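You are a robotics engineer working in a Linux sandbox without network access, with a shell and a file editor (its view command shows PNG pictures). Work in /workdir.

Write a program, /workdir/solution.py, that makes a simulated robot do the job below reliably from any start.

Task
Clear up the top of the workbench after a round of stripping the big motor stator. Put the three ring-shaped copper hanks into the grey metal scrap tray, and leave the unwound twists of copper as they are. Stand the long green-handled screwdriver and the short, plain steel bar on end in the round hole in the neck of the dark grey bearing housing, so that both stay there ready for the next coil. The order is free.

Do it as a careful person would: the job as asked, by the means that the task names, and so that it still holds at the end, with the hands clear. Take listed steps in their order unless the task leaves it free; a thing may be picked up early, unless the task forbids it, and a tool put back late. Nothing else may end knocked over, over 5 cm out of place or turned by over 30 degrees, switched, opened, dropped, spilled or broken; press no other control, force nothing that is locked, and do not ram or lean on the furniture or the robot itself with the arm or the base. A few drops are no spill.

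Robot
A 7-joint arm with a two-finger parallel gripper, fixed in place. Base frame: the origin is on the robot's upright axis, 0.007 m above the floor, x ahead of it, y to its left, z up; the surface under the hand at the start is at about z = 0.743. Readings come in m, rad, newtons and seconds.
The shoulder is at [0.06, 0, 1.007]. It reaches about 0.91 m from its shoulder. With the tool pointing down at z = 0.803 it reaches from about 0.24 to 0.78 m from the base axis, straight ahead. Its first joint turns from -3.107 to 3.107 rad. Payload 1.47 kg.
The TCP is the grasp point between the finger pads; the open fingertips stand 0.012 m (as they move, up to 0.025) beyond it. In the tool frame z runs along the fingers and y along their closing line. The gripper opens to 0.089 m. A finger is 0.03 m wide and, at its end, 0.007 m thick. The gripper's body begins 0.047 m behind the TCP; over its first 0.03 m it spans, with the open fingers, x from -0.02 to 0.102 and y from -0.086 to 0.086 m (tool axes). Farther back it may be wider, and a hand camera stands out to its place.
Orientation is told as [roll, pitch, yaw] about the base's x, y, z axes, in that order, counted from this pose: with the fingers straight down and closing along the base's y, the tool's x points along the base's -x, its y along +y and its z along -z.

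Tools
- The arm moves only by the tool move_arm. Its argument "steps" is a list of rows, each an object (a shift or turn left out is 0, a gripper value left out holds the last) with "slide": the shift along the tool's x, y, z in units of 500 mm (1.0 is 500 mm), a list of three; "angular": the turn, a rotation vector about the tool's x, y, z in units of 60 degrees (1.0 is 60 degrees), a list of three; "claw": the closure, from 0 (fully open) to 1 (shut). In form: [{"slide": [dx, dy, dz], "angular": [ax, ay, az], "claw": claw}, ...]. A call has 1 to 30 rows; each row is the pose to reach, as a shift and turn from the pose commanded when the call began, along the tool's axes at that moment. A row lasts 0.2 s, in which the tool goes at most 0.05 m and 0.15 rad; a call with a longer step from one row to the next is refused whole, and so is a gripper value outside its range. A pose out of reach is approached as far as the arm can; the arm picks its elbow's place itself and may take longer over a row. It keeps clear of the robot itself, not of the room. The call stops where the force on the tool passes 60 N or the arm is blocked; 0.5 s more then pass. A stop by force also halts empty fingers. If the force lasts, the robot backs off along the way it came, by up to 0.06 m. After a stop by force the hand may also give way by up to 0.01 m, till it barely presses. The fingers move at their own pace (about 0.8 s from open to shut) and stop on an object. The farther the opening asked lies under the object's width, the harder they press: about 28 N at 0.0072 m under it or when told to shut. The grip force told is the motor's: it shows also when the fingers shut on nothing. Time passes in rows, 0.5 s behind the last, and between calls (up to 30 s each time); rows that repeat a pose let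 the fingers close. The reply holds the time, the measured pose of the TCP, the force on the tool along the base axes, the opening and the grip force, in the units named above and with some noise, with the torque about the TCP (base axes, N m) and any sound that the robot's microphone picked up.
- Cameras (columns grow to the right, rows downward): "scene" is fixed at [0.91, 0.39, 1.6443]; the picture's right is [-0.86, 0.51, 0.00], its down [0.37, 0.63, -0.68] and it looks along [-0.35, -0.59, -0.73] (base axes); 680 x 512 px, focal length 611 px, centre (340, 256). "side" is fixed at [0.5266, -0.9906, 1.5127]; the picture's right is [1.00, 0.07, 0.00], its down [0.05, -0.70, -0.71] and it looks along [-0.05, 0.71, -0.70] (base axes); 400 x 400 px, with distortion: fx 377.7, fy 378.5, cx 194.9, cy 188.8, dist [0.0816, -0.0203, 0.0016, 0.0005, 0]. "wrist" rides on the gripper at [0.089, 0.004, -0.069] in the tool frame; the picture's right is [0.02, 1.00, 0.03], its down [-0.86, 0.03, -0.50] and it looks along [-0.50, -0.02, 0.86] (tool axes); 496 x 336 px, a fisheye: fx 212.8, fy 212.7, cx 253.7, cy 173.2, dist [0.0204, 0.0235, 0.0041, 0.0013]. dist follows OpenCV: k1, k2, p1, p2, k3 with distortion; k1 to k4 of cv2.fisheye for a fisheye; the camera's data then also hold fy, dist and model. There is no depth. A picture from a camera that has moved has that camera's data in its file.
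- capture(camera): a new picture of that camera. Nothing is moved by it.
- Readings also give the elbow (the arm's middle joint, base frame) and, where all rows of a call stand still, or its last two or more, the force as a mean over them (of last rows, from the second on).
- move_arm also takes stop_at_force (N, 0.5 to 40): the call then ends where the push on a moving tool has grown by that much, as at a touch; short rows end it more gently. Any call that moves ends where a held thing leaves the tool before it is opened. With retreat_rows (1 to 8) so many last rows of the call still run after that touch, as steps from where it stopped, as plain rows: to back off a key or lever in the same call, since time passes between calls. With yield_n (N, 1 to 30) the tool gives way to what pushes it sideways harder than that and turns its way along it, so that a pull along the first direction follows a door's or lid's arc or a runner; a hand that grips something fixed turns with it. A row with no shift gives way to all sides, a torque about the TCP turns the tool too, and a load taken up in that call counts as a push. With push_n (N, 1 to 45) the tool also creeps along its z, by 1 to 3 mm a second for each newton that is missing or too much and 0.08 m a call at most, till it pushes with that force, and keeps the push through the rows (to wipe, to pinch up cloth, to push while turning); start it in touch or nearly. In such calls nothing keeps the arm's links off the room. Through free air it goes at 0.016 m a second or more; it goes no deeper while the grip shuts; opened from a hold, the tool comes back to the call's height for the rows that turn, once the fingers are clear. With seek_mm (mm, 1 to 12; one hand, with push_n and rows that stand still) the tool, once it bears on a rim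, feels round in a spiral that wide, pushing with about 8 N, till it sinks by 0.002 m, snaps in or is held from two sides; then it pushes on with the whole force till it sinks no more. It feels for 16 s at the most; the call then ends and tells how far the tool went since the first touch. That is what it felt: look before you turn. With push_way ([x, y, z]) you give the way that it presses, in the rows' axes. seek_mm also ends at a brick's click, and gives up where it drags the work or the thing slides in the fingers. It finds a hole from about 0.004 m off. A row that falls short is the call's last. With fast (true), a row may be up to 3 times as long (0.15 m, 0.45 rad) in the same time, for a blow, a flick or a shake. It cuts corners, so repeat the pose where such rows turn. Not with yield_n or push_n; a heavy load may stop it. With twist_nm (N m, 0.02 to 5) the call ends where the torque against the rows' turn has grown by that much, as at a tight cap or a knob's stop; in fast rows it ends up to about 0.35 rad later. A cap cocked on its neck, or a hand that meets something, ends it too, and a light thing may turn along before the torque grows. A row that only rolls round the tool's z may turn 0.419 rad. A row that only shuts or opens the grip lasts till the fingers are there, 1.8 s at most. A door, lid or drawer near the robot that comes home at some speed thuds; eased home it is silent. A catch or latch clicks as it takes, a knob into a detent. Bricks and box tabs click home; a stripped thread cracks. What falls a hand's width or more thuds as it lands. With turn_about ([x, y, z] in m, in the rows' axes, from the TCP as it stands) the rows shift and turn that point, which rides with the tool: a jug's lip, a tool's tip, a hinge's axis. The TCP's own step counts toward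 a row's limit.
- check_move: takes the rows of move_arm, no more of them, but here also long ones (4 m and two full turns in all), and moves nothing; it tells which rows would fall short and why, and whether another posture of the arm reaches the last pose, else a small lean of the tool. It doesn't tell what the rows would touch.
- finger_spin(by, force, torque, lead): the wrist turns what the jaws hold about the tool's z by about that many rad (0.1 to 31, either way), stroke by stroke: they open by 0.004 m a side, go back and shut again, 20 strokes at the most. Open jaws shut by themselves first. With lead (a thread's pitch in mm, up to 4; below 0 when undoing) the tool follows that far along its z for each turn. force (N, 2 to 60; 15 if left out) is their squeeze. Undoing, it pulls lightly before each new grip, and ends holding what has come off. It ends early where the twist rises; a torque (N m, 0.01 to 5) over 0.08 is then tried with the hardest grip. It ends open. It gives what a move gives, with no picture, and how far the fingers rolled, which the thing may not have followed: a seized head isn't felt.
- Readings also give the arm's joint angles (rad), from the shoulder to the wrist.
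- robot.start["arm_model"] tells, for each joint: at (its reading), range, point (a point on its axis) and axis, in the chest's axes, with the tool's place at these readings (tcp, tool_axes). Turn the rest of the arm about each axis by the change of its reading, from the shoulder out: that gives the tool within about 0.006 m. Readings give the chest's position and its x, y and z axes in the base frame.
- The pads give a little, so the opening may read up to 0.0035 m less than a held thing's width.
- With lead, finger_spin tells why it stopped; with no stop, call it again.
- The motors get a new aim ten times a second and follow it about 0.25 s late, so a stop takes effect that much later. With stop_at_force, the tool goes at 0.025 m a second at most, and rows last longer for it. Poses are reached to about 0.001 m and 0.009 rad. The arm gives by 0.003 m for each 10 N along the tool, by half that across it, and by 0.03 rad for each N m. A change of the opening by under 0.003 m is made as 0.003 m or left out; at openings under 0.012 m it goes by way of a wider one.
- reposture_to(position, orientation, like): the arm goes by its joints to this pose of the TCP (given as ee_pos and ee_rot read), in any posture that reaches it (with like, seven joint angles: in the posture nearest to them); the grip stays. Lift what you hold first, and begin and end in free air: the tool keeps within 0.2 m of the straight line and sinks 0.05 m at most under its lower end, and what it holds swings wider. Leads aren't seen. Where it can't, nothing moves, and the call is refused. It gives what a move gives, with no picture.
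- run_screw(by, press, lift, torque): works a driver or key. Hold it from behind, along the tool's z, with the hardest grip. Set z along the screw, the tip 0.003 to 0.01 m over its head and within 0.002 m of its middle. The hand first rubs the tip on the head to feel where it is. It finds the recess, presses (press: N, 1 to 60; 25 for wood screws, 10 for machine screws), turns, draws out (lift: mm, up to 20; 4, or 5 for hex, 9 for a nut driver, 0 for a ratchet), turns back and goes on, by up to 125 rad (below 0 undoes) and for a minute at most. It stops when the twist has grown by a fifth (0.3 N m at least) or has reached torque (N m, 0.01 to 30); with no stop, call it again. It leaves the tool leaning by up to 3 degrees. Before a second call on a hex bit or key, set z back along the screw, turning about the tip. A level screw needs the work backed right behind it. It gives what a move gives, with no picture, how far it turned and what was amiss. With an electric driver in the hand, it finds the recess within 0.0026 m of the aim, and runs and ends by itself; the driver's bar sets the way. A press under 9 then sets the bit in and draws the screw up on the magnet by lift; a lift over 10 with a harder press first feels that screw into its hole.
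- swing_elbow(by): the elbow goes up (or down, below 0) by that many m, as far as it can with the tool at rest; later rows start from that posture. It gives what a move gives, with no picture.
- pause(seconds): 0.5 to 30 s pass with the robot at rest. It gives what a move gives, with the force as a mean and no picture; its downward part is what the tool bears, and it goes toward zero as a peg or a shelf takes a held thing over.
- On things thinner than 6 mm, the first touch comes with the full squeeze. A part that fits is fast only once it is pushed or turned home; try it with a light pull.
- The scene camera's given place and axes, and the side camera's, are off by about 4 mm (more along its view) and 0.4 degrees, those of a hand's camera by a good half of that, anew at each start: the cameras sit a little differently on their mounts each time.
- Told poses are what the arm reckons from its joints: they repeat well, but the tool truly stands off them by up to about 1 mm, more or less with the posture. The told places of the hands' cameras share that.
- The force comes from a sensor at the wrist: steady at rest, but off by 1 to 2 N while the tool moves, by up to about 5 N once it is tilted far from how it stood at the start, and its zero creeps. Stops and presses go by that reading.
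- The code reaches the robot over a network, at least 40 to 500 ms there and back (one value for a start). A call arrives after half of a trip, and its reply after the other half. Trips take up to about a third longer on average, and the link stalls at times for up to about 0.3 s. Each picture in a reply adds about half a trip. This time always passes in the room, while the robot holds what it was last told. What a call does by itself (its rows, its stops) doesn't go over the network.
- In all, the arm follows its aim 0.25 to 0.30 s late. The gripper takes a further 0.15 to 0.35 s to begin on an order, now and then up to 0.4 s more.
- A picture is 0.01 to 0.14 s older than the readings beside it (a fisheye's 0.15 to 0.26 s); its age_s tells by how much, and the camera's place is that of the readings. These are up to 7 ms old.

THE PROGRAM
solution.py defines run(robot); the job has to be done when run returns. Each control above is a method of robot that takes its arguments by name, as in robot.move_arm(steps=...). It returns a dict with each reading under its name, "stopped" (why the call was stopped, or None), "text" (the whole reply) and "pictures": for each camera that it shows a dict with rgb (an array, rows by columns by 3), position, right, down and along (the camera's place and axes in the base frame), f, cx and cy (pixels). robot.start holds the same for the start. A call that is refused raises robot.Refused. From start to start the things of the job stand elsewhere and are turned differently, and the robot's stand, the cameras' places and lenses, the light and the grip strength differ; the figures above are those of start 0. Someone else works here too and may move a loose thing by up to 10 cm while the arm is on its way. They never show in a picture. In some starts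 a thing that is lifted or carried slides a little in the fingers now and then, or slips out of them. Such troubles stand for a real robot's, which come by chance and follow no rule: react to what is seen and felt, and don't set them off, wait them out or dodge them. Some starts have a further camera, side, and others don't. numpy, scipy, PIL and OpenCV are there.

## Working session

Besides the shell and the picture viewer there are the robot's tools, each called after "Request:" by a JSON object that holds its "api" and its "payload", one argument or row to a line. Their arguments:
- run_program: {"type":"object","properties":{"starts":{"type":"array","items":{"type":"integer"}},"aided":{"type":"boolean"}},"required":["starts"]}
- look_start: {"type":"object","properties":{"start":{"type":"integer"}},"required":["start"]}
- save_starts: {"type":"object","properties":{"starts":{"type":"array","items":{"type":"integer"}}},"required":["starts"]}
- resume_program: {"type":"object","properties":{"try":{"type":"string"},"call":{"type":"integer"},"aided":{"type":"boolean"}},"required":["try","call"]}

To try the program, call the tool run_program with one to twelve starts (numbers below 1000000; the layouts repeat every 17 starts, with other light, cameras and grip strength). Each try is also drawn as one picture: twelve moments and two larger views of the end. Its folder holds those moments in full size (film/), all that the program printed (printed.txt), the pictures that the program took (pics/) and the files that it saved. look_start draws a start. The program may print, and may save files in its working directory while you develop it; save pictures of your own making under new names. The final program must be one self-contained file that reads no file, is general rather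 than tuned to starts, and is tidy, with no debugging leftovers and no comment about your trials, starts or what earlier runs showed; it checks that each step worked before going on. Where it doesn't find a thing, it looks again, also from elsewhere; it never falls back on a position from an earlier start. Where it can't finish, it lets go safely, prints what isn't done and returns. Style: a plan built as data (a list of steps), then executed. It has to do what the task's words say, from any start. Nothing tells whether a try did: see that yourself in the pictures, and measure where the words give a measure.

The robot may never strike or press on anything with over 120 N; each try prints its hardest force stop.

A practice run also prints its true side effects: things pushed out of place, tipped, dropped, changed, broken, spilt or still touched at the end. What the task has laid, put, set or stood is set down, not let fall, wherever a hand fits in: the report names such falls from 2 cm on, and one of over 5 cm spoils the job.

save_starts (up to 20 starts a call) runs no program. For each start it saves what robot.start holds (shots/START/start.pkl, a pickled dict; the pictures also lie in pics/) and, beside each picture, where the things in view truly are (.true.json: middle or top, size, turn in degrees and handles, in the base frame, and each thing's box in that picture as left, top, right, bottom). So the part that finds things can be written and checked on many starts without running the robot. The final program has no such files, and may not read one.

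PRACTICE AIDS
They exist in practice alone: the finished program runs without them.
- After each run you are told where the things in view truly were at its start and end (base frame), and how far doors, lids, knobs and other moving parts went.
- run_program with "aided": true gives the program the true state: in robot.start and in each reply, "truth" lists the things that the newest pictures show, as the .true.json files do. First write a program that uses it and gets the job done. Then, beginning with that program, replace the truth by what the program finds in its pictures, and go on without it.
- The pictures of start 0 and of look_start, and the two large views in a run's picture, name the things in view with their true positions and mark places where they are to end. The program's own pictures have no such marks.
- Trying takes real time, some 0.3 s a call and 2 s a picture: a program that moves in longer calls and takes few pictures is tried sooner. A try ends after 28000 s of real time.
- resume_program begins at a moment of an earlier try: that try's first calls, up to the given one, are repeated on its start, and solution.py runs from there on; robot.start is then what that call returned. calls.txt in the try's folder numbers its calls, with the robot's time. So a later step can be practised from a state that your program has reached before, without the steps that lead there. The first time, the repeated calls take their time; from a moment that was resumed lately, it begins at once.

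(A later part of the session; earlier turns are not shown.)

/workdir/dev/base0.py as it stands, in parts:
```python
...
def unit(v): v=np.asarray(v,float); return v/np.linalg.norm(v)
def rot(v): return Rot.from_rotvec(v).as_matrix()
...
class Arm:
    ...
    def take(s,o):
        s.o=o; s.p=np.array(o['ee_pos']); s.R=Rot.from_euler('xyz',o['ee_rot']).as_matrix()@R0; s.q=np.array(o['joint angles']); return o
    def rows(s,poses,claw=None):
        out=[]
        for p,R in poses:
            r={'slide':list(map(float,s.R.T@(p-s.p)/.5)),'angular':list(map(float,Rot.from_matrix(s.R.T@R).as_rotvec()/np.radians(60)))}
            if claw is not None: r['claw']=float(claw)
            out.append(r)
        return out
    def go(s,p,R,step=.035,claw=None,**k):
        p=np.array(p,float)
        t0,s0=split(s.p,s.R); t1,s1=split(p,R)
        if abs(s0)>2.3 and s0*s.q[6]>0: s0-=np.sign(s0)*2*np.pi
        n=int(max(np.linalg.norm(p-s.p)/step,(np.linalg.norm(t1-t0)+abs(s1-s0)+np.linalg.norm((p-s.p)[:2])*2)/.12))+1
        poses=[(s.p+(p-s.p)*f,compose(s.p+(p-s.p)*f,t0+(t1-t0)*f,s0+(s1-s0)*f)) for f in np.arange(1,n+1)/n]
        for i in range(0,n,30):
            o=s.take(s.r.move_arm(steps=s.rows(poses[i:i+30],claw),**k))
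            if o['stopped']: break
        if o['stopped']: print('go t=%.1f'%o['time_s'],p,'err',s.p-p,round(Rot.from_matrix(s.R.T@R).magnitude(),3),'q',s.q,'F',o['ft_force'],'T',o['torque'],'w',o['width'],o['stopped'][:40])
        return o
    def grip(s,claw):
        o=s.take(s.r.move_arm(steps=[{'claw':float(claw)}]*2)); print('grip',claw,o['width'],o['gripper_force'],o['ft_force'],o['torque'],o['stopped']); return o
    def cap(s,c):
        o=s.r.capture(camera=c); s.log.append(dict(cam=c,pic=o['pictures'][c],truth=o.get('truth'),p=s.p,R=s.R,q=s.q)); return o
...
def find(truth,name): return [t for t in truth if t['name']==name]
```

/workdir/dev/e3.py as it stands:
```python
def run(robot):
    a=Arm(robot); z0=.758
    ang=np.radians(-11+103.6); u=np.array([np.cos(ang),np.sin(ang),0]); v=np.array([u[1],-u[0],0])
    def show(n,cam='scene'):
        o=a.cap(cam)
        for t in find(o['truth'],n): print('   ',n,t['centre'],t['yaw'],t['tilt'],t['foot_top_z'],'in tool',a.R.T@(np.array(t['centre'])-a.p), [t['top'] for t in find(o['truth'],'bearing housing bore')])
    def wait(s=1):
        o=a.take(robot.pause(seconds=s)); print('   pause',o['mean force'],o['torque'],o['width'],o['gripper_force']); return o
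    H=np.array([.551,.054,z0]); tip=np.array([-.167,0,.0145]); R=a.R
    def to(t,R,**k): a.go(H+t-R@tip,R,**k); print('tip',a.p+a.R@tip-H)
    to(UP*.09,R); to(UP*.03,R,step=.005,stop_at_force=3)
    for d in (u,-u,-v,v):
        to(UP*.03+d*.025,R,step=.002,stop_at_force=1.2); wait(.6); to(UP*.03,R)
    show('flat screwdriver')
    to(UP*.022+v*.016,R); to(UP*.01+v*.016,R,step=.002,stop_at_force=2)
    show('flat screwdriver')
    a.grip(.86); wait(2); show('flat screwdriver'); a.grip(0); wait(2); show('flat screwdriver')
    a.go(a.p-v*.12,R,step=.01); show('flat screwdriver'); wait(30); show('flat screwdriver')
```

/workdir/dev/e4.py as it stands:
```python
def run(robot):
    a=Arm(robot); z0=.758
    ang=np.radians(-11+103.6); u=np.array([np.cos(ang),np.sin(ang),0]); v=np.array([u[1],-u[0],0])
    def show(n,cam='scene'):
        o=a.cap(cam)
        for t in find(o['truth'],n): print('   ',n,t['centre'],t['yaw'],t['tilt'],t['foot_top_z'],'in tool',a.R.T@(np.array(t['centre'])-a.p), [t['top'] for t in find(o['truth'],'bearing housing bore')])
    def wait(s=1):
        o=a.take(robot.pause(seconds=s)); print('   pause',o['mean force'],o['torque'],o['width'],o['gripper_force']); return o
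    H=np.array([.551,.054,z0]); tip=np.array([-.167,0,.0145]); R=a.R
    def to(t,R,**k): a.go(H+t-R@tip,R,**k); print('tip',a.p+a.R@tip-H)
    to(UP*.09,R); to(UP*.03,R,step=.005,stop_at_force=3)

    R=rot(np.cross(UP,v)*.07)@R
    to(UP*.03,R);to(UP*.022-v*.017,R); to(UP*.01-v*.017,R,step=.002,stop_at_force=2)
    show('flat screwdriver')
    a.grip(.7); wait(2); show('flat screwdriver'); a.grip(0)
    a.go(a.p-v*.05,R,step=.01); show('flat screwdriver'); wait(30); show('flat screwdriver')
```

```bash
cd /workdir; python3 - <<'E'
s=open('dev/e3.py').read()
s=s[:s.index("    to(UP*.09,R)")]+'''
    R1=R; ax=np.cross(UP,v); R=rot(ax*np.radians(17))@R1
    now=lambda: a.p+a.R@tip-H
    to(UP*.09,R);to(UP*.04-v*.008,R,step=.005,stop_at_force=3)
    to(UP*.04-v*.025,R,step=.001,stop_at_force=1); w=now()
    to(UP*.022+v*(w@v+.004),R); to(UP*.01+v*(w@v+.004),R,step=.001,stop_at_force=1.5); h=now()[2]
    to(UP*(h+.003)+v*(w@v+.004),R); to(UP*(h+.003)+v*(w@v+.013),R); to(UP*(h-.0035)+v*(w@v+.013),R,step=.002,stop_at_force=1.5)
    to(UP*(h-.0035)+v*(w@v+.005),R,step=.0007,stop_at_force=.8); t=now()
    poses=[(H+t-Q@tip,Q) for Q in [rot(ax*np.radians(d))@R1 for d in np.arange(17.5,30,.5)]]
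    o=a.take(robot.move_arm(steps=a.rows(poses),stop_at_force=1.0)); print(o['stopped'],now())
    show('flat screwdriver')
    a.grip(.7); wait(2); show('flat screwdriver')
    a.go(a.p-a.R[:,2]*.08,a.R,step=.01); wait(30); show('flat screwdriver')
    a.go(a.p+u*.2,a.R)
    def frame(d,alpha):
        x=d*np.cos(alpha)+UP*np.sin(alpha); z=d*np.sin(alpha)-UP*np.cos(alpha); return np.c_[x,np.cross(z,x),z]
    c=np.array([.681,.279,.764]); y=np.radians(-11); d=np.array([np.cos(y),np.sin(y),0]); al=.35
    R=frame(d,al); corner=np.array([-.015,0,.025]); g=c-d*.03; g[2]=z0+.0017; g=g-R@corner
    a.go(g+UP*.15,R,claw=.6); a.go(g+UP*.02,R); a.go(g,R); a.grip(1)
    tip=R.T@(c+d*.09-g)
    a.go(g+UP*.1,R)
    R=frame(v,np.pi/2-al)@rot([0,0,np.pi]); R=rot([0,0,-.9])@R
    e=unit(-v+u*1.2)
    to(UP*.09+u*.12,R); to(UP*.09+e*.006,R); to(UP*.06+e*.006,R,step=.005,stop_at_force=3); to(UP*.06+e*.02,R,step=.001,stop_at_force=1); t=now(); show('steel bar')
    t=t-e*.0007; to(t,R); t[2]=.01; to(t,R,step=.003,stop_at_force=2);show('steel bar')
    a.grip(.83); wait(2); show('steel bar'); a.go(a.p-unit(R[:,2]*[1,1,0])*.1,R,step=.005); wait(30); show('steel bar'); show('flat screwdriver')
'''
open('dev/e4.py','w').write(s)
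s=open('dev/base0.py').read()
s=s.replace("if o['stopped']: print('go t=","if 0: print('go t=").replace("print('grip',claw,o['width'],o['gripper_force'],o['ft_force'],o['torque'],o['stopped']); ","")
open('dev/base0.py','w').write(s)
E
cat dev/base0.py dev/e4.py > solution.py
```

```text
(no output)
```

Request:
{"api": "resume_program", "payload": {
  "try": "007_start5",
  "call": 30,
  "aided": true
}}

```text
start 5: the program ran to its end; ended at 187 s after 39 calls; force stops 0; side effects: none; picture: runs/010_start5/film.png
truly, at the start (base frame, m): tied copper hank middle [0.549, 0.37, 0.77], turned -15.0 degrees; copper scrap tray top [0.544, 0.64, 0.761], turned -90.0 degrees; tied copper hank middle [0.542, 0.217, 0.77], turned -84.0 degrees; tied copper hank middle [0.65, 0.185, 0.77], turned -91.0 degrees; flat screwdriver middle [0.683, 0.05, 0.77], turned 68.0 degrees; steel bar middle [0.681, 0.279, 0.764], turned -11.0 degrees; press lever middle [0.544, -0.189, 0.937], turned to -0.0 degrees (shut 0.0, open 100.0); bearing housing middle [0.551, 0.054, 0.794], turned -98.0 degrees; press ram middle [0.529, -0.287, 0.86], slid to -0.0 (shut 0.0, open 0.038); bolt and nut middle [0.585, -0.165, 0.766], turned -107.0 degrees; rubber sealing ring middle [0.663, -0.102, 0.76], turned -89.0 degrees; bolt and nut middle [0.633, -0.154, 0.766], turned -110.0 degrees; bolt and nut middle [0.668, -0.165, 0.785], turned -74.0 degrees
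truly, at the end (base frame, m): tied copper hank middle [0.549, 0.37, 0.77], turned -15.0 degrees; copper scrap tray top [0.544, 0.64, 0.761], turned -90.0 degrees; tied copper hank middle [0.538, 0.217, 0.77], turned -85.0 degrees; tied copper hank middle [0.507, 0.57, 0.773], turned -91.0 degrees; flat screwdriver middle [0.595, 0.044, 0.913], turned 171.0 degrees; bearing housing bore top [0.551, 0.054, 0.774], turned -98.0 degrees; steel bar middle [0.567, 0.029, 0.855], turned 131.0 degrees; bearing housing middle [0.551, 0.054, 0.794], turned -98.0 degrees; 21 mm shim ring middle [0.73, -0.028, 0.76], turned -74.0 degrees; rubber sealing ring middle [0.663, -0.102, 0.76], turned -89.0 degrees; press lever middle [0.544, -0.189, 0.937], turned to 0.0 degrees (shut 0.0, open 100.0); pulled copper coil middle [0.72, 0.387, 0.767]; bolt and nut middle [0.585, -0.165, 0.766], turned -107.0 degrees; hex nut middle [0.724, -0.068, 0.767], turned -86.0 degrees; bolt and nut middle [0.633, -0.154, 0.766], turned -110.0 degrees; half drawn copper coil middle [0.831, 0.227, 0.794]
truly, parts that move: press lever turns from 0 (shut) to 100 (open) degrees: -0 at the start, -0 to -0 on the way, 0 at the end; press ram slides from 0 (shut) to 38 (open) mm: -0 at the start, -0 to -0 on the way, 0 at the end
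tip [-0.0002 -0.0002  0.0905]
tip [-0.0074 -0.0005  0.0393]
tip [-0.0197 -0.0008  0.0401]
tip [-0.0159 -0.0002  0.0212]
tip [-0.0158 -0.0004  0.0168]
tip [-0.0163 -0.0005  0.0193]
tip [-0.006  -0.0003  0.0201]
tip [-0.0067 -0.001   0.0133]
tip [-0.0094 -0.0003  0.0131]
stopped in row 2: the force on the tool changed by as much as was asked; the commanded pose now lies on the row's line, as far along as the tool got [-0.0099 -0.0003  0.0126]
    flat screwdriver [0.591, 0.056, 0.925] -178.0 72 [0.766, 1.084] in tool [-0.0048 -0.0002  0.015 ] []
   pause [2.09, 0.86, -1.07] [0.0, 0.2, -0.14] 0.0264 0.1
    flat screwdriver [0.597, 0.05, 0.913] 177.0 72 [0.754, 1.072] in tool [-0.0146  0.0053  0.0247] []
   pause [2.49, 0.93, -0.09] [-0.04, 0.08, -0.13] 0.0264 0.0
    flat screwdriver [0.595, 0.044, 0.913] 171.0 80 [0.753, 1.073] in tool [-0.015   0.0116  0.1022] []
tip [-0.0047  0.1204  0.0898]
tip [-0.0041  0.0041  0.0893]
tip [-0.0041  0.0045  0.0602]
tip [-0.0141  0.0143  0.0604]
    steel bar [0.539, 0.066, 0.908] -59.0 92 [0.818, 0.998] in tool [ 0.014  -0.0002  0.0342] []
tip [-0.0135  0.0151  0.0601]
tip [-0.0133  0.013   0.0172]
    steel bar [0.54, 0.065, 0.864] -59.0 92 [0.774, 0.955] in tool [0.0148 0.0002 0.0344] []
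   pause [2.34, 0.86, -0.92] [-0.15, 0.05, -0.33] 0.0149 0.1
    steel bar [0.567, 0.029, 0.855] 131.0 68 [0.773, 0.936] in tool [ 0.0078 -0.0033  0.0796] []
   pause [2.45, 0.47, -1.02] [-0.12, 0.06, -0.29] 0.0149 0.0
    steel bar [0.567, 0.029, 0.855] 131.0 68 [0.773, 0.936] in tool [-0.0269 -0.0026  0.1737] []
    flat screwdriver [0.595, 0.044, 0.913] 171.0 80 [0.753, 1.073] in tool [-0.0838  0.0284  0.1603] []
```

```bash
cd /workdir; python3 - <<'E'
s=open('dev/e4.py').read()
i=s.index("    poses=[(H+t"); j=s.index("    show('flat screwdriver')\n    a.grip(.7)")
s=s[:i]+'''    to(t+v*.008,R,step=.0007,stop_at_force=.8); g=(now()-t)@v
    th=np.arctan(np.tan(np.radians(17))+(g-.0003)/.06); print(g,np.degrees(th))
    to(t+v*g/2,R); R=rot(ax*th)@R1; to(t+v*.0002,R); wait(); to(t+v*.003,R,step=.0005,stop_at_force=.8)
'''+s[j:]
i=s.index("    R=frame(v,np.pi/2-al)")
s=s[:i]+'''    R=frame(v,np.pi/2-al-.105)@rot([0,0,np.pi]); R=rot([0,0,-1.15])@R
    e=unit(R[:,2]*[1,1,0])
    to(UP*.09+u*.12,R); to(UP*.09+e*.008,R); to(UP*.02+e*.008,R,step=.004,stop_at_force=2); to(UP*.02+e*.015,R,step=.0005,stop_at_force=.6); t=now(); show('steel bar')
    t[2]=.01; to(t,R,step=.001,stop_at_force=1);show('steel bar')
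    a.grip(.83); wait(2); show('steel bar'); a.go(a.p-e*.1,R,step=.005); wait(30); show('steel bar'); show('flat screwdriver')
'''
open('dev/e4.py','w').write(s)
E
cat dev/base0.py dev/e4.py > solution.py
```

```text
(no output)
```

Request:
{"api": "resume_program", "payload": {
  "try": "007_start5",
  "call": 30,
  "aided": true
}}

```text
start 5: the program ran to its end; ended at 186 s after 41 calls; force stops 0; side effects: none; picture: runs/011_start5/film.png
truly, at the start (base frame, m): tied copper hank middle [0.549, 0.37, 0.77], turned -15.0 degrees; copper scrap tray top [0.544, 0.64, 0.761], turned -90.0 degrees; tied copper hank middle [0.542, 0.217, 0.77], turned -84.0 degrees; tied copper hank middle [0.65, 0.185, 0.77], turned -91.0 degrees; flat screwdriver middle [0.683, 0.05, 0.77], turned 68.0 degrees; steel bar middle [0.681, 0.279, 0.764], turned -11.0 degrees; press lever middle [0.544, -0.189, 0.937], turned to -0.0 degrees (shut 0.0, open 100.0); bearing housing middle [0.551, 0.054, 0.794], turned -98.0 degrees; press ram middle [0.529, -0.287, 0.86], slid to -0.0 (shut 0.0, open 0.038); bolt and nut middle [0.585, -0.165, 0.766], turned -107.0 degrees; rubber sealing ring middle [0.663, -0.102, 0.76], turned -89.0 degrees; bolt and nut middle [0.633, -0.154, 0.766], turned -110.0 degrees; bolt and nut middle [0.668, -0.165, 0.785], turned -74.0 degrees
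truly, at the end (base frame, m): tied copper hank middle [0.549, 0.37, 0.77], turned -15.0 degrees; copper scrap tray top [0.544, 0.64, 0.761], turned -90.0 degrees; tied copper hank middle [0.538, 0.217, 0.77], turned -85.0 degrees; tied copper hank middle [0.507, 0.57, 0.773], turned -91.0 degrees; flat screwdriver middle [0.595, 0.035, 0.909], turned 158.0 degrees; bearing housing bore top [0.551, 0.054, 0.774], turned -98.0 degrees; steel bar middle [0.567, 0.03, 0.855], turned 134.0 degrees; bearing housing middle [0.551, 0.054, 0.794], turned -98.0 degrees; 21 mm shim ring middle [0.73, -0.028, 0.76], turned -74.0 degrees; rubber sealing ring middle [0.663, -0.102, 0.76], turned -89.0 degrees; press lever middle [0.544, -0.189, 0.937], turned to 0.0 degrees (shut 0.0, open 100.0); hex nut middle [0.724, -0.068, 0.767], turned -86.0 degrees; pulled copper coil middle [0.72, 0.387, 0.767]; bolt and nut middle [0.585, -0.165, 0.766], turned -107.0 degrees; half drawn copper coil middle [0.831, 0.227, 0.794]; bolt and nut middle [0.633, -0.154, 0.766], turned -110.0 degrees
truly, parts that move: press lever turns from 0 (shut) to 100 (open) degrees: -0 at the start, -0 to -0 on the way, 0 at the end; press ram slides from 0 (shut) to 38 (open) mm: -0 at the start, -0 to -0 on the way, 0 at the end
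tip [-0.0002 -0.0002  0.0905]
tip [-0.0074 -0.0005  0.0393]
tip [-0.0197 -0.0008  0.0401]
tip [-0.0159 -0.0002  0.0212]
tip [-0.0158 -0.0004  0.0168]
tip [-0.0163 -0.0005  0.0193]
tip [-0.006  -0.0003  0.0201]
tip [-0.0067 -0.001   0.0133]
tip [-0.0094 -0.0003  0.0131]
tip [-0.0075 -0.0009  0.0128]
0.0019233512131431214 18.406747886630843
tip [-0.0088 -0.0003  0.0135]
tip [-0.0092 -0.0002  0.0131]
   pause [2.28, 0.89, -1.64] [-0.04, 0.22, -0.1] 0.0079 28.1
tip [-0.0054  0.0003  0.0131]
    flat screwdriver [0.597, 0.056, 0.925] -178.0 72 [0.766, 1.084] in tool [-0.0048  0.0004  0.0148] []
   pause [2.51, 1.07, -0.86] [-0.03, 0.19, -0.14] 0.0264 0.0
    flat screwdriver [0.601, 0.052, 0.914] 177.0 69 [0.757, 1.07] in tool [-0.0138  0.0046  0.0217] []
   pause [2.36, 0.93, -0.02] [-0.02, 0.14, -0.1] 0.0264 0.0
    flat screwdriver [0.595, 0.035, 0.909] 158.0 70 [0.752, 1.067] in tool [-0.0201  0.0207  0.097 ] []
tip [-0.0054  0.1195  0.0896]
tip [ 0.004  -0.0068  0.0899]
tip [ 0.0035 -0.007   0.0408]
tip [ 0.0035 -0.0073  0.0407]
    steel bar [0.557, 0.039, 0.889] 134.0 80 [0.799, 0.979] in tool [ 0.0145 -0.0015  0.0297] []
tip [ 0.0026 -0.0077  0.0392]
    steel bar [0.556, 0.039, 0.887] 133.0 80 [0.798, 0.977] in tool [ 0.0152 -0.0015  0.0295] []
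   pause [2.03, 0.68, -1.02] [-0.22, 0.07, -0.31] 0.0151 0.1
    steel bar [0.567, 0.03, 0.855] 134.0 60 [0.774, 0.936] in tool [0.0386 0.0039 0.0554] []
   pause [1.86, 0.48, -0.97] [-0.18, 0.1, -0.28] 0.0151 0.1
    steel bar [0.567, 0.03, 0.855] 134.0 60 [0.774, 0.936] in tool [-0.0057  0.0025  0.1457] []
    flat screwdriver [0.595, 0.035, 0.909] 158.0 70 [0.752, 1.067] in tool [-0.0577  0.03    0.1292] []
```

```bash
cd /workdir; python3 - <<'E'
s=open('dev/e3.py').read()
s=s[:s.index("    to(UP*.09,R)")].replace("; print('tip',a.p+a.R@tip-H)","")+'''
    R1=R; ax=np.cross(UP,v); R=rot(ax*np.radians(15))@R1
    now=lambda: a.p+a.R@tip-H
    def F():
        o=a.take(robot.pause(seconds=.6)); return np.array(o['mean force'])
    to(UP*.09,R);to(UP*.04-v*.008,R); to(UP*.0125-v*.006,R,step=.004); f0=F()
    for x in (-.008,-.010,-.011,-.012,-.005,-.002,0,.001,.002):
        to(UP*.0125+v*x,R,step=.001); f=F()-f0; print(now(),f)
        if x>-.003 and np.linalg.norm(f)>2: break
    to(UP*.0125-v*.009,R)
    for d in (20,21.5,22.5):
        R=rot(ax*np.radians(d))@R1; to(UP*.0125-v*.0095,R); print(d,now(),F()-f0,a.o['torque'])
    show('flat screwdriver'); a.grip(.55); F(); show('flat screwdriver');  robot.pause(seconds=30); show('flat screwdriver')
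    a.go(a.p-a.R[:,2]*.08,a.R,step=.01)
    for thr in (.6,1,1.4):
      for st in (.0005,.001,.003):
        n=0
        for k in range(6):
            o=a.go(a.p+[u,-u,v,-v,UP,-UP][k]*st*12,a.R,step=st,stop_at_force=thr); n+=bool(o['stopped'])
        print(thr,st,n)
'''
open('dev/e5.py','w').write(s)
E
cat dev/base0.py dev/e5.py > solution.py
```

```text
(no output)
```

Request:
{"api": "resume_program", "payload": {
  "try": "007_start5",
  "call": 30,
  "aided": true
}}

```text
start 5: the program ran to its end; ended at 282 s after 88 calls; force stops 0; side effects: none; picture: runs/012_start5/film.png
truly, at the start (base frame, m): tied copper hank middle [0.549, 0.37, 0.77], turned -15.0 degrees; copper scrap tray top [0.544, 0.64, 0.761], turned -90.0 degrees; tied copper hank middle [0.542, 0.217, 0.77], turned -84.0 degrees; tied copper hank middle [0.65, 0.185, 0.77], turned -91.0 degrees; flat screwdriver middle [0.683, 0.05, 0.77], turned 68.0 degrees; steel bar middle [0.681, 0.279, 0.764], turned -11.0 degrees; press lever middle [0.544, -0.189, 0.937], turned to -0.0 degrees (shut 0.0, open 100.0); bearing housing middle [0.551, 0.054, 0.794], turned -98.0 degrees; press ram middle [0.529, -0.287, 0.86], slid to -0.0 (shut 0.0, open 0.038); bolt and nut middle [0.585, -0.165, 0.766], turned -107.0 degrees; rubber sealing ring middle [0.663, -0.102, 0.76], turned -89.0 degrees; bolt and nut middle [0.633, -0.154, 0.766], turned -110.0 degrees; bolt and nut middle [0.668, -0.165, 0.785], turned -74.0 degrees
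truly, at the end (base frame, m): tied copper hank middle [0.549, 0.37, 0.77], turned -15.0 degrees; copper scrap tray top [0.544, 0.64, 0.761], turned -90.0 degrees; tied copper hank middle [0.538, 0.217, 0.77], turned -85.0 degrees; tied copper hank middle [0.507, 0.57, 0.773], turned -91.0 degrees; flat screwdriver middle [0.595, 0.07, 0.91], turned -158.0 degrees; bearing housing bore top [0.551, 0.054, 0.774], turned -98.0 degrees; steel bar middle [0.681, 0.279, 0.764], turned -11.0 degrees; bearing housing middle [0.551, 0.054, 0.794], turned -98.0 degrees; press lever middle [0.544, -0.189, 0.937], turned to 0.0 degrees (shut 0.0, open 100.0); rubber sealing ring middle [0.663, -0.102, 0.76], turned -89.0 degrees; bolt and nut middle [0.585, -0.165, 0.766], turned -107.0 degrees; bolt and nut middle [0.633, -0.154, 0.766], turned -110.0 degrees; 21 mm shim ring middle [0.73, -0.028, 0.76], turned -74.0 degrees; hex nut middle [0.724, -0.068, 0.767], turned -86.0 degrees; bolt and nut middle [0.668, -0.165, 0.785], turned -74.0 degrees; press ram middle [0.529, -0.287, 0.86], slid to 0.0 (shut 0.0, open 0.038)
truly, parts that move: press lever turns from 0 (shut) to 100 (open) degrees: -0 at the start, -0 to -0 on the way, 0 at the end; press ram slides from 0 (shut) to 38 (open) mm: -0 at the start, -0 to -0 on the way, 0 at the end
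[-0.0079  0.0001  0.0125] [-0.08 -0.1   0.06]
[-0.0092 -0.0006  0.0121] [ 1.23  0.65 -0.1 ]
[-0.0095 -0.0006  0.0122] [ 2.68  0.87 -0.21]
[-0.0116  0.0003  0.0129] [3.19 0.81 0.13]
[-0.0081 -0.0009  0.0117] [-0.28 -0.14  0.08]
[-0.0017 -0.0006  0.0123] [-0.21 -0.15  0.22]
[-0.0003 -0.0003  0.0129] [-0.11 -0.13  0.22]
[-0.0008  0.0001  0.0121] [-2.87 -0.28  0.14]
20 [-0.0088 -0.0011  0.0112] [-0.4  -0.16  0.17] [-0.04, 0.22, -0.12]
21.5 [-0.0096  0.0004  0.0129] [-0.46 -0.11  0.  ] [-0.05, 0.21, -0.1]
22.5 [-0.0102 -0.0002  0.0128] [-0.35 -0.15  0.1 ] [-0.05, 0.26, -0.11]
    flat screwdriver [0.604, 0.057, 0.92] -178.0 67 [0.764, 1.076] in tool [-0.0049 -0.0005  0.015 ] []
    flat screwdriver [0.599, 0.065, 0.912] -170.0 68 [0.756, 1.068] in tool [-0.0143 -0.0089  0.0142] []
    flat screwdriver [0.599, 0.065, 0.912] -170.0 68 [0.756, 1.069] in tool [-0.0143 -0.0089  0.0142] []
0.6 0.0005 3
0.6 0.001 5
0.6 0.003 6
1 0.0005 0
1 0.001 0
1 0.003 2
1.4 0.0005 0
1.4 0.001 0
1.4 0.003 0
```

```bash
cd /workdir; sed -n 11,16p runs/007_start5/calls.txt; python3 - <<'E'
s=open('dev/e3.py').read()
s=s[:s.index("    to(UP*.09,R)")].replace("a.p+a.R@tip-H)","a.p+a.R@tip-H,a.o['ft_force'],bool(a.o['stopped']))")+'''
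    now=lambda: a.p+a.R@tip-H
    def frame(d,alpha):
        x=d*np.cos(alpha)+UP*np.sin(alpha); z=d*np.sin(alpha)-UP*np.cos(alpha); return np.c_[x,np.cross(z,x),z]
    c=np.array([.683,.05,.77]); y=np.radians(68); d=np.array([np.cos(y),np.sin(y),0]); al=.3
    R=frame(d,-al); corner=np.array([.015,0,.025]); g=c-d*.01; g[2]=z0+.002; g=g-R@corner
    a.go(g+UP*.12+d*.06-v*.05,R,claw=.6); a.go(g+UP*.03,R); a.go(g,R,step=.005); a.grip(1)
    tip=R.T@(c-d*.162+UP*.006-g)
    a.go(g+UP*.04,R);a.go(g+UP*.09+d*.03,R); p=g+UP*.11+u*.15-v*.08; a.go(p,R); a.go(p+UP*.2,R)
    R=frame(v,np.pi/2-al)
    to(UP*.09+u*.1,R); to(UP*.09,R); show('flat screwdriver'); to(UP*.04,R,step=.003,stop_at_force=2)
    ws=[]
    for e in (u,-u,v,-v):
        to(UP*.04+e*.014,R,step=.001,stop_at_force=1.1); ws.append(now()); a.go(H+UP*.04-R@tip,R)
    m=u*((ws[0]+ws[1])@u/2)+v*((ws[2]+ws[3])@v/2)
    R=rot(np.cross(UP,v)*.08)@R
    to(m+UP*.04,R); to(m+UP*.005,R,step=.002,stop_at_force=2); show('flat screwdriver')
    a.grip(.8); show('flat screwdriver'); a.go(a.p-a.R[:,2]*.08,a.R,step=.01); wait(3); show('flat screwdriver')
    t=find(a.log[-1]['truth'],'flat screwdriver')[0]; e=unit((np.array(t['centre'])-H)*[1,1,0]); print('lean dir',e)
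    a.go(a.p+u*.2,a.R)
    c=np.array([.681,.279,.764]); y=np.radians(-11); d=np.array([np.cos(y),np.sin(y),0]); al=.15
    R=frame(d,al); corner=np.array([-.015,0,.025]); g=c-d*.04; g[2]=z0+.0015; g=g-R@corner
    a.go(g+UP*.15,R,claw=.7); a.go(g+UP*.02,R); a.go(g,R); a.grip(1)
    tip=R.T@(c+d*.09-g)
    a.go(g+UP*.1,R)
    R=frame(v,np.pi/2-al)@rot([0,0,np.pi]); R=rot([0,0,-.9])@R
    to(UP*.1+u*.12-v*.05,R); to(UP*.085-e*.05,R); to(UP*.085-e*.0145,R); show('steel bar')
    for z in (.065,.05,.035,.02,.012):
        to(UP*z-e*.0145,R,step=.002,stop_at_force=6)
    show('steel bar'); show('flat screwdriver')
    a.grip(.83); wait(2); a.go(a.p-unit(R[:,2]*[1,1,0])*.1,R,step=.005); wait(10); show('steel bar'); show('flat screwdriver')
'''
open('dev/e6.py','w').write(s)
E
cat dev/base0.py dev/e6.py > solution.py
```

```text
11 25.9 s pause
12 27.3 s move_arm
13 28.6 s move_arm
14 35.3 s move_arm
15 36.2 s move_arm
16 37.6 s move_arm
```

Request:
{"api": "resume_program", "payload": {
  "try": "007_start5",
  "call": 13,
  "aided": true
}}

```text
start 5: the program ran to its end; ended at 122 s after 52 calls; force stops 1, the hardest at 61 N; side effects: screwdriver on the floor; picture: runs/013_start5/film.png
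truly, at the start (base frame, m): tied copper hank middle [0.549, 0.37, 0.77], turned -15.0 degrees; copper scrap tray top [0.544, 0.64, 0.761], turned -90.0 degrees; tied copper hank middle [0.542, 0.217, 0.77], turned -84.0 degrees; tied copper hank middle [0.65, 0.185, 0.77], turned -91.0 degrees; flat screwdriver middle [0.683, 0.05, 0.77], turned 68.0 degrees; steel bar middle [0.681, 0.279, 0.764], turned -11.0 degrees; press lever middle [0.544, -0.189, 0.937], turned to -0.0 degrees (shut 0.0, open 100.0); bearing housing middle [0.551, 0.054, 0.794], turned -98.0 degrees; press ram middle [0.529, -0.287, 0.86], slid to -0.0 (shut 0.0, open 0.038); bolt and nut middle [0.585, -0.165, 0.766], turned -107.0 degrees; rubber sealing ring middle [0.663, -0.102, 0.76], turned -89.0 degrees; bolt and nut middle [0.633, -0.154, 0.766], turned -110.0 degrees; bolt and nut middle [0.668, -0.165, 0.785], turned -74.0 degrees
truly, at the end (base frame, m): tied copper hank middle [0.549, 0.37, 0.77], turned -15.0 degrees; copper scrap tray top [0.544, 0.64, 0.761], turned -90.0 degrees; tied copper hank middle [0.564, 0.205, 0.77], turned -97.0 degrees; tied copper hank middle [0.507, 0.57, 0.773], turned -91.0 degrees; flat screwdriver middle [0.373, 0.081, 0.02], turned -115.0 degrees; bearing housing bore top [0.551, 0.054, 0.774], turned -98.0 degrees; steel bar middle [0.681, 0.286, 0.764], turned -11.0 degrees; bearing housing middle [0.551, 0.054, 0.794], turned -98.0 degrees; 21 mm shim ring middle [0.73, -0.028, 0.76], turned -74.0 degrees; rubber sealing ring middle [0.663, -0.102, 0.76], turned -89.0 degrees; hex nut middle [0.724, -0.068, 0.767], turned -86.0 degrees; press lever middle [0.544, -0.189, 0.937], turned to 0.0 degrees (shut 0.0, open 100.0);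 bolt and nut middle [0.585, -0.165, 0.766], turned -107.0 degrees; pulled copper coil middle [0.72, 0.387, 0.767]; bolt and nut middle [0.633, -0.154, 0.766], turned -110.0 degrees; half drawn copper coil middle [0.831, 0.227, 0.794]
truly, parts that move: press lever turns from 0 (shut) to 100 (open) degrees: -0 at the start, -0 to -0 on the way, 0 at the end; press ram slides from 0 (shut) to 38 (open) mm: -0 at the start, -0 to -0 on the way, 0 at the end
tip [-0.0049  0.0988  0.0901] [2.3, 0.7, -1.8] False
tip [ 0.0009 -0.001   0.0897] [2.5, 1.0, -1.8] False
    flat screwdriver [0.554, 0.052, 1.006] -172.0 94 [0.843, 1.169] in tool [0.0173 0.0004 0.0111] []
tip [0.0017 0.0001 0.0755] [2.6, 1.0, 0.1] True
tip [0.0018 0.0001 0.0755] [2.5, 1.1, 0.3] True
tip [0.0213 0.002  0.0751] [2.7, 1.5, 0.5] True
tip [0.0242 0.0014 0.0752] [3.1, 1.2, 0.2] True
tip [0.0241 0.0017 0.0749] [2.7, 1.5, 0.2] True
tip [0.0277 0.0016 0.0545] [2.2, 1.0, 0.3] True
tip [0.0281 0.0008 0.0544] [2.9, 0.6, -0.1] True
    flat screwdriver [0.592, 0.054, 0.992] -1.0 82 [0.829, 1.154] in tool [ 0.0403 -0.      0.0135] []
    flat screwdriver [0.593, 0.054, 0.992] -3.0 82 [0.829, 1.154] in tool [0.0406 0.0001 0.0141] []
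   pause [2.51, 0.91, -1.86] [-0.05, 0.14, -0.13] 0.0252 27.8
    flat screwdriver [0.516, 0.05, 1.016] -3.0 82 [0.853, 1.178] in tool [0.04   0.0006 0.0135] []
lean dir [-0.9935 -0.1135  0.    ]
tip [-0.0561  0.1175  0.1004] [2.8, 0.5, -0.5] False
tip [0.0492 0.0048 0.0846] [2.3, 0.8, -1.0] False
tip [0.0146 0.0027 0.0852] [2.6, 1.1, -1.1] False
    steel bar [0.681, 0.286, 0.764] -11.0 72 [0.757, 0.77] in tool [ 0.2086  0.2376 -0.0425] []
tip [0.0149 0.0011 0.0646] [2.5, 1.0, -0.6] False
tip [0.0144 0.0015 0.0503] [2.6, 1.1, -0.6] False
tip [0.0139 0.0013 0.0343] [2.7, 0.8, -0.7] False
tip [0.0145 0.001  0.0209] [2.6, 1.2, -0.6] False
tip [0.0146 0.0023 0.0118] [2.5, 0.7, -0.9] False
    steel bar [0.681, 0.286, 0.764] -11.0 72 [0.757, 0.77] in tool [ 0.1362  0.2379 -0.055 ] []
    flat screwdriver [0.373, 0.081, 0.02] -115.0 135 [-0.007, 0.048] in tool [ 0.8764 -0.1339  0.0096] []
   pause [2.62, 0.67, -0.87] [-0.13, -0.01, -0.35] 0.0149 0.1
   pause [2.54, 0.78, -1.06] [-0.11, -0.01, -0.32] 0.0149 0.0
    steel bar [0.681, 0.286, 0.764] -11.0 72 [0.757, 0.77] in tool [0.1191 0.2384 0.0438] []
    flat screwdriver [0.373, 0.081, 0.02] -115.0 135 [-0.007, 0.048] in tool [ 0.8626 -0.1271  0.1072] []
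```

```bash
cd /workdir; grep -n capture runs/013_start5/calls.txt | head -2; python3 - <<'E'
s=open('dev/e6.py').read()
i=s.index("    c=np.array([.683"); j=s.index("    ws=[]")
s=s[:i]+'''    ax=np.array([np.cos(np.radians(94))*np.cos(np.radians(-172)),np.cos(np.radians(94))*np.sin(np.radians(-172)),np.sin(np.radians(94))])*[-1,-1,1]
    c=np.array([.554,.052,1.006]); tip=a.R.T@(c-ax*.162-a.p); R=rot(np.cross(ax,UP))@a.R; print(tip)
    to(UP*.085,R); show('flat screwdriver'); a.cap('wrist'); to(UP*.04,R,step=.002,stop_at_force=2)
    if a.o['stopped']: return
'''+s[j:]
s=s.replace("a.go(g+UP*.15,R,claw=.7)","a.go(g+UP*.15,R,claw=.76)").replace("g=c-d*.04;","g=c-d*.03;").replace("a.go(a.p+u*.2,a.R)","a.go(a.p+u*.2+UP*.08,a.R)")
open('dev/e7.py','w').write(s)
E
cat dev/base0.py dev/e7.py > solution.py
```

```text
7:7 18.1 s capture
24:24 49.7 s capture
```

Request:
{"api": "resume_program", "payload": {
  "try": "013_start5",
  "call": 23,
  "aided": true
}}

```text
start 5: the program ran to its end; ended at 53 s after 4 calls; force stops 0; side effects: screwdriver is still touched; picture: runs/014_start5/film.png
truly, at the start (base frame, m): tied copper hank middle [0.549, 0.37, 0.77], turned -15.0 degrees; copper scrap tray top [0.544, 0.64, 0.761], turned -90.0 degrees; tied copper hank middle [0.542, 0.217, 0.77], turned -84.0 degrees; tied copper hank middle [0.65, 0.185, 0.77], turned -91.0 degrees; flat screwdriver middle [0.683, 0.05, 0.77], turned 68.0 degrees; steel bar middle [0.681, 0.279, 0.764], turned -11.0 degrees; press lever middle [0.544, -0.189, 0.937], turned to -0.0 degrees (shut 0.0, open 100.0); bearing housing middle [0.551, 0.054, 0.794], turned -98.0 degrees; press ram middle [0.529, -0.287, 0.86], slid to -0.0 (shut 0.0, open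 0.038); bolt and nut middle [0.585, -0.165, 0.766], turned -107.0 degrees; rubber sealing ring middle [0.663, -0.102, 0.76], turned -89.0 degrees; bolt and nut middle [0.633, -0.154, 0.766], turned -110.0 degrees; bolt and nut middle [0.668, -0.165, 0.785], turned -74.0 degrees
truly, at the end (base frame, m): tied copper hank middle [0.549, 0.37, 0.77], turned -15.0 degrees; copper scrap tray top [0.544, 0.64, 0.761], turned -90.0 degrees; tied copper hank middle [0.538, 0.217, 0.77], turned -85.0 degrees; tied copper hank middle [0.507, 0.57, 0.773], turned -91.0 degrees; flat screwdriver middle [0.554, 0.056, 0.991], turned -2.0 degrees; steel bar middle [0.681, 0.279, 0.764], turned -11.0 degrees; bearing housing middle [0.551, 0.054, 0.794], turned -98.0 degrees; press lever middle [0.544, -0.189, 0.937], turned to 0.0 degrees (shut 0.0, open 100.0); rubber sealing ring middle [0.663, -0.102, 0.76], turned -89.0 degrees; 21 mm shim ring middle [0.73, -0.028, 0.76], turned -74.0 degrees; hex nut middle [0.724, -0.068, 0.767], turned -86.0 degrees; bolt and nut middle [0.585, -0.165, 0.766], turned -107.0 degrees; bolt and nut middle [0.633, -0.154, 0.766], turned -110.0 degrees; bolt and nut middle [0.668, -0.165, 0.785], turned -74.0 degrees; press ram middle [0.529, -0.287, 0.86], slid to 0.0 (shut 0.0, open 0.038); marker pen middle [0.667, -0.206, 0.765], turned -173.0 degrees
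truly, parts that move: press lever turns from 0 (shut) to 100 (open) degrees: -0 at the start, -0 to -0 on the way, 0 at the end; press ram slides from 0 (shut) to 38 (open) mm: -0 at the start, -0 to -0 on the way, 0 at the end
[-0.1337  0.0012  0.0691]
tip [ 0.001  -0.0002  0.0857] [2.8, 0.7, -2.0] False
    flat screwdriver [0.554, 0.055, 1.009] -2.0 85 [0.847, 1.172] in tool [ 0.0215 -0.0001  0.0124] []
tip [0.0009 0.0004 0.0673] [2.8, 0.9, -0.3] True
```

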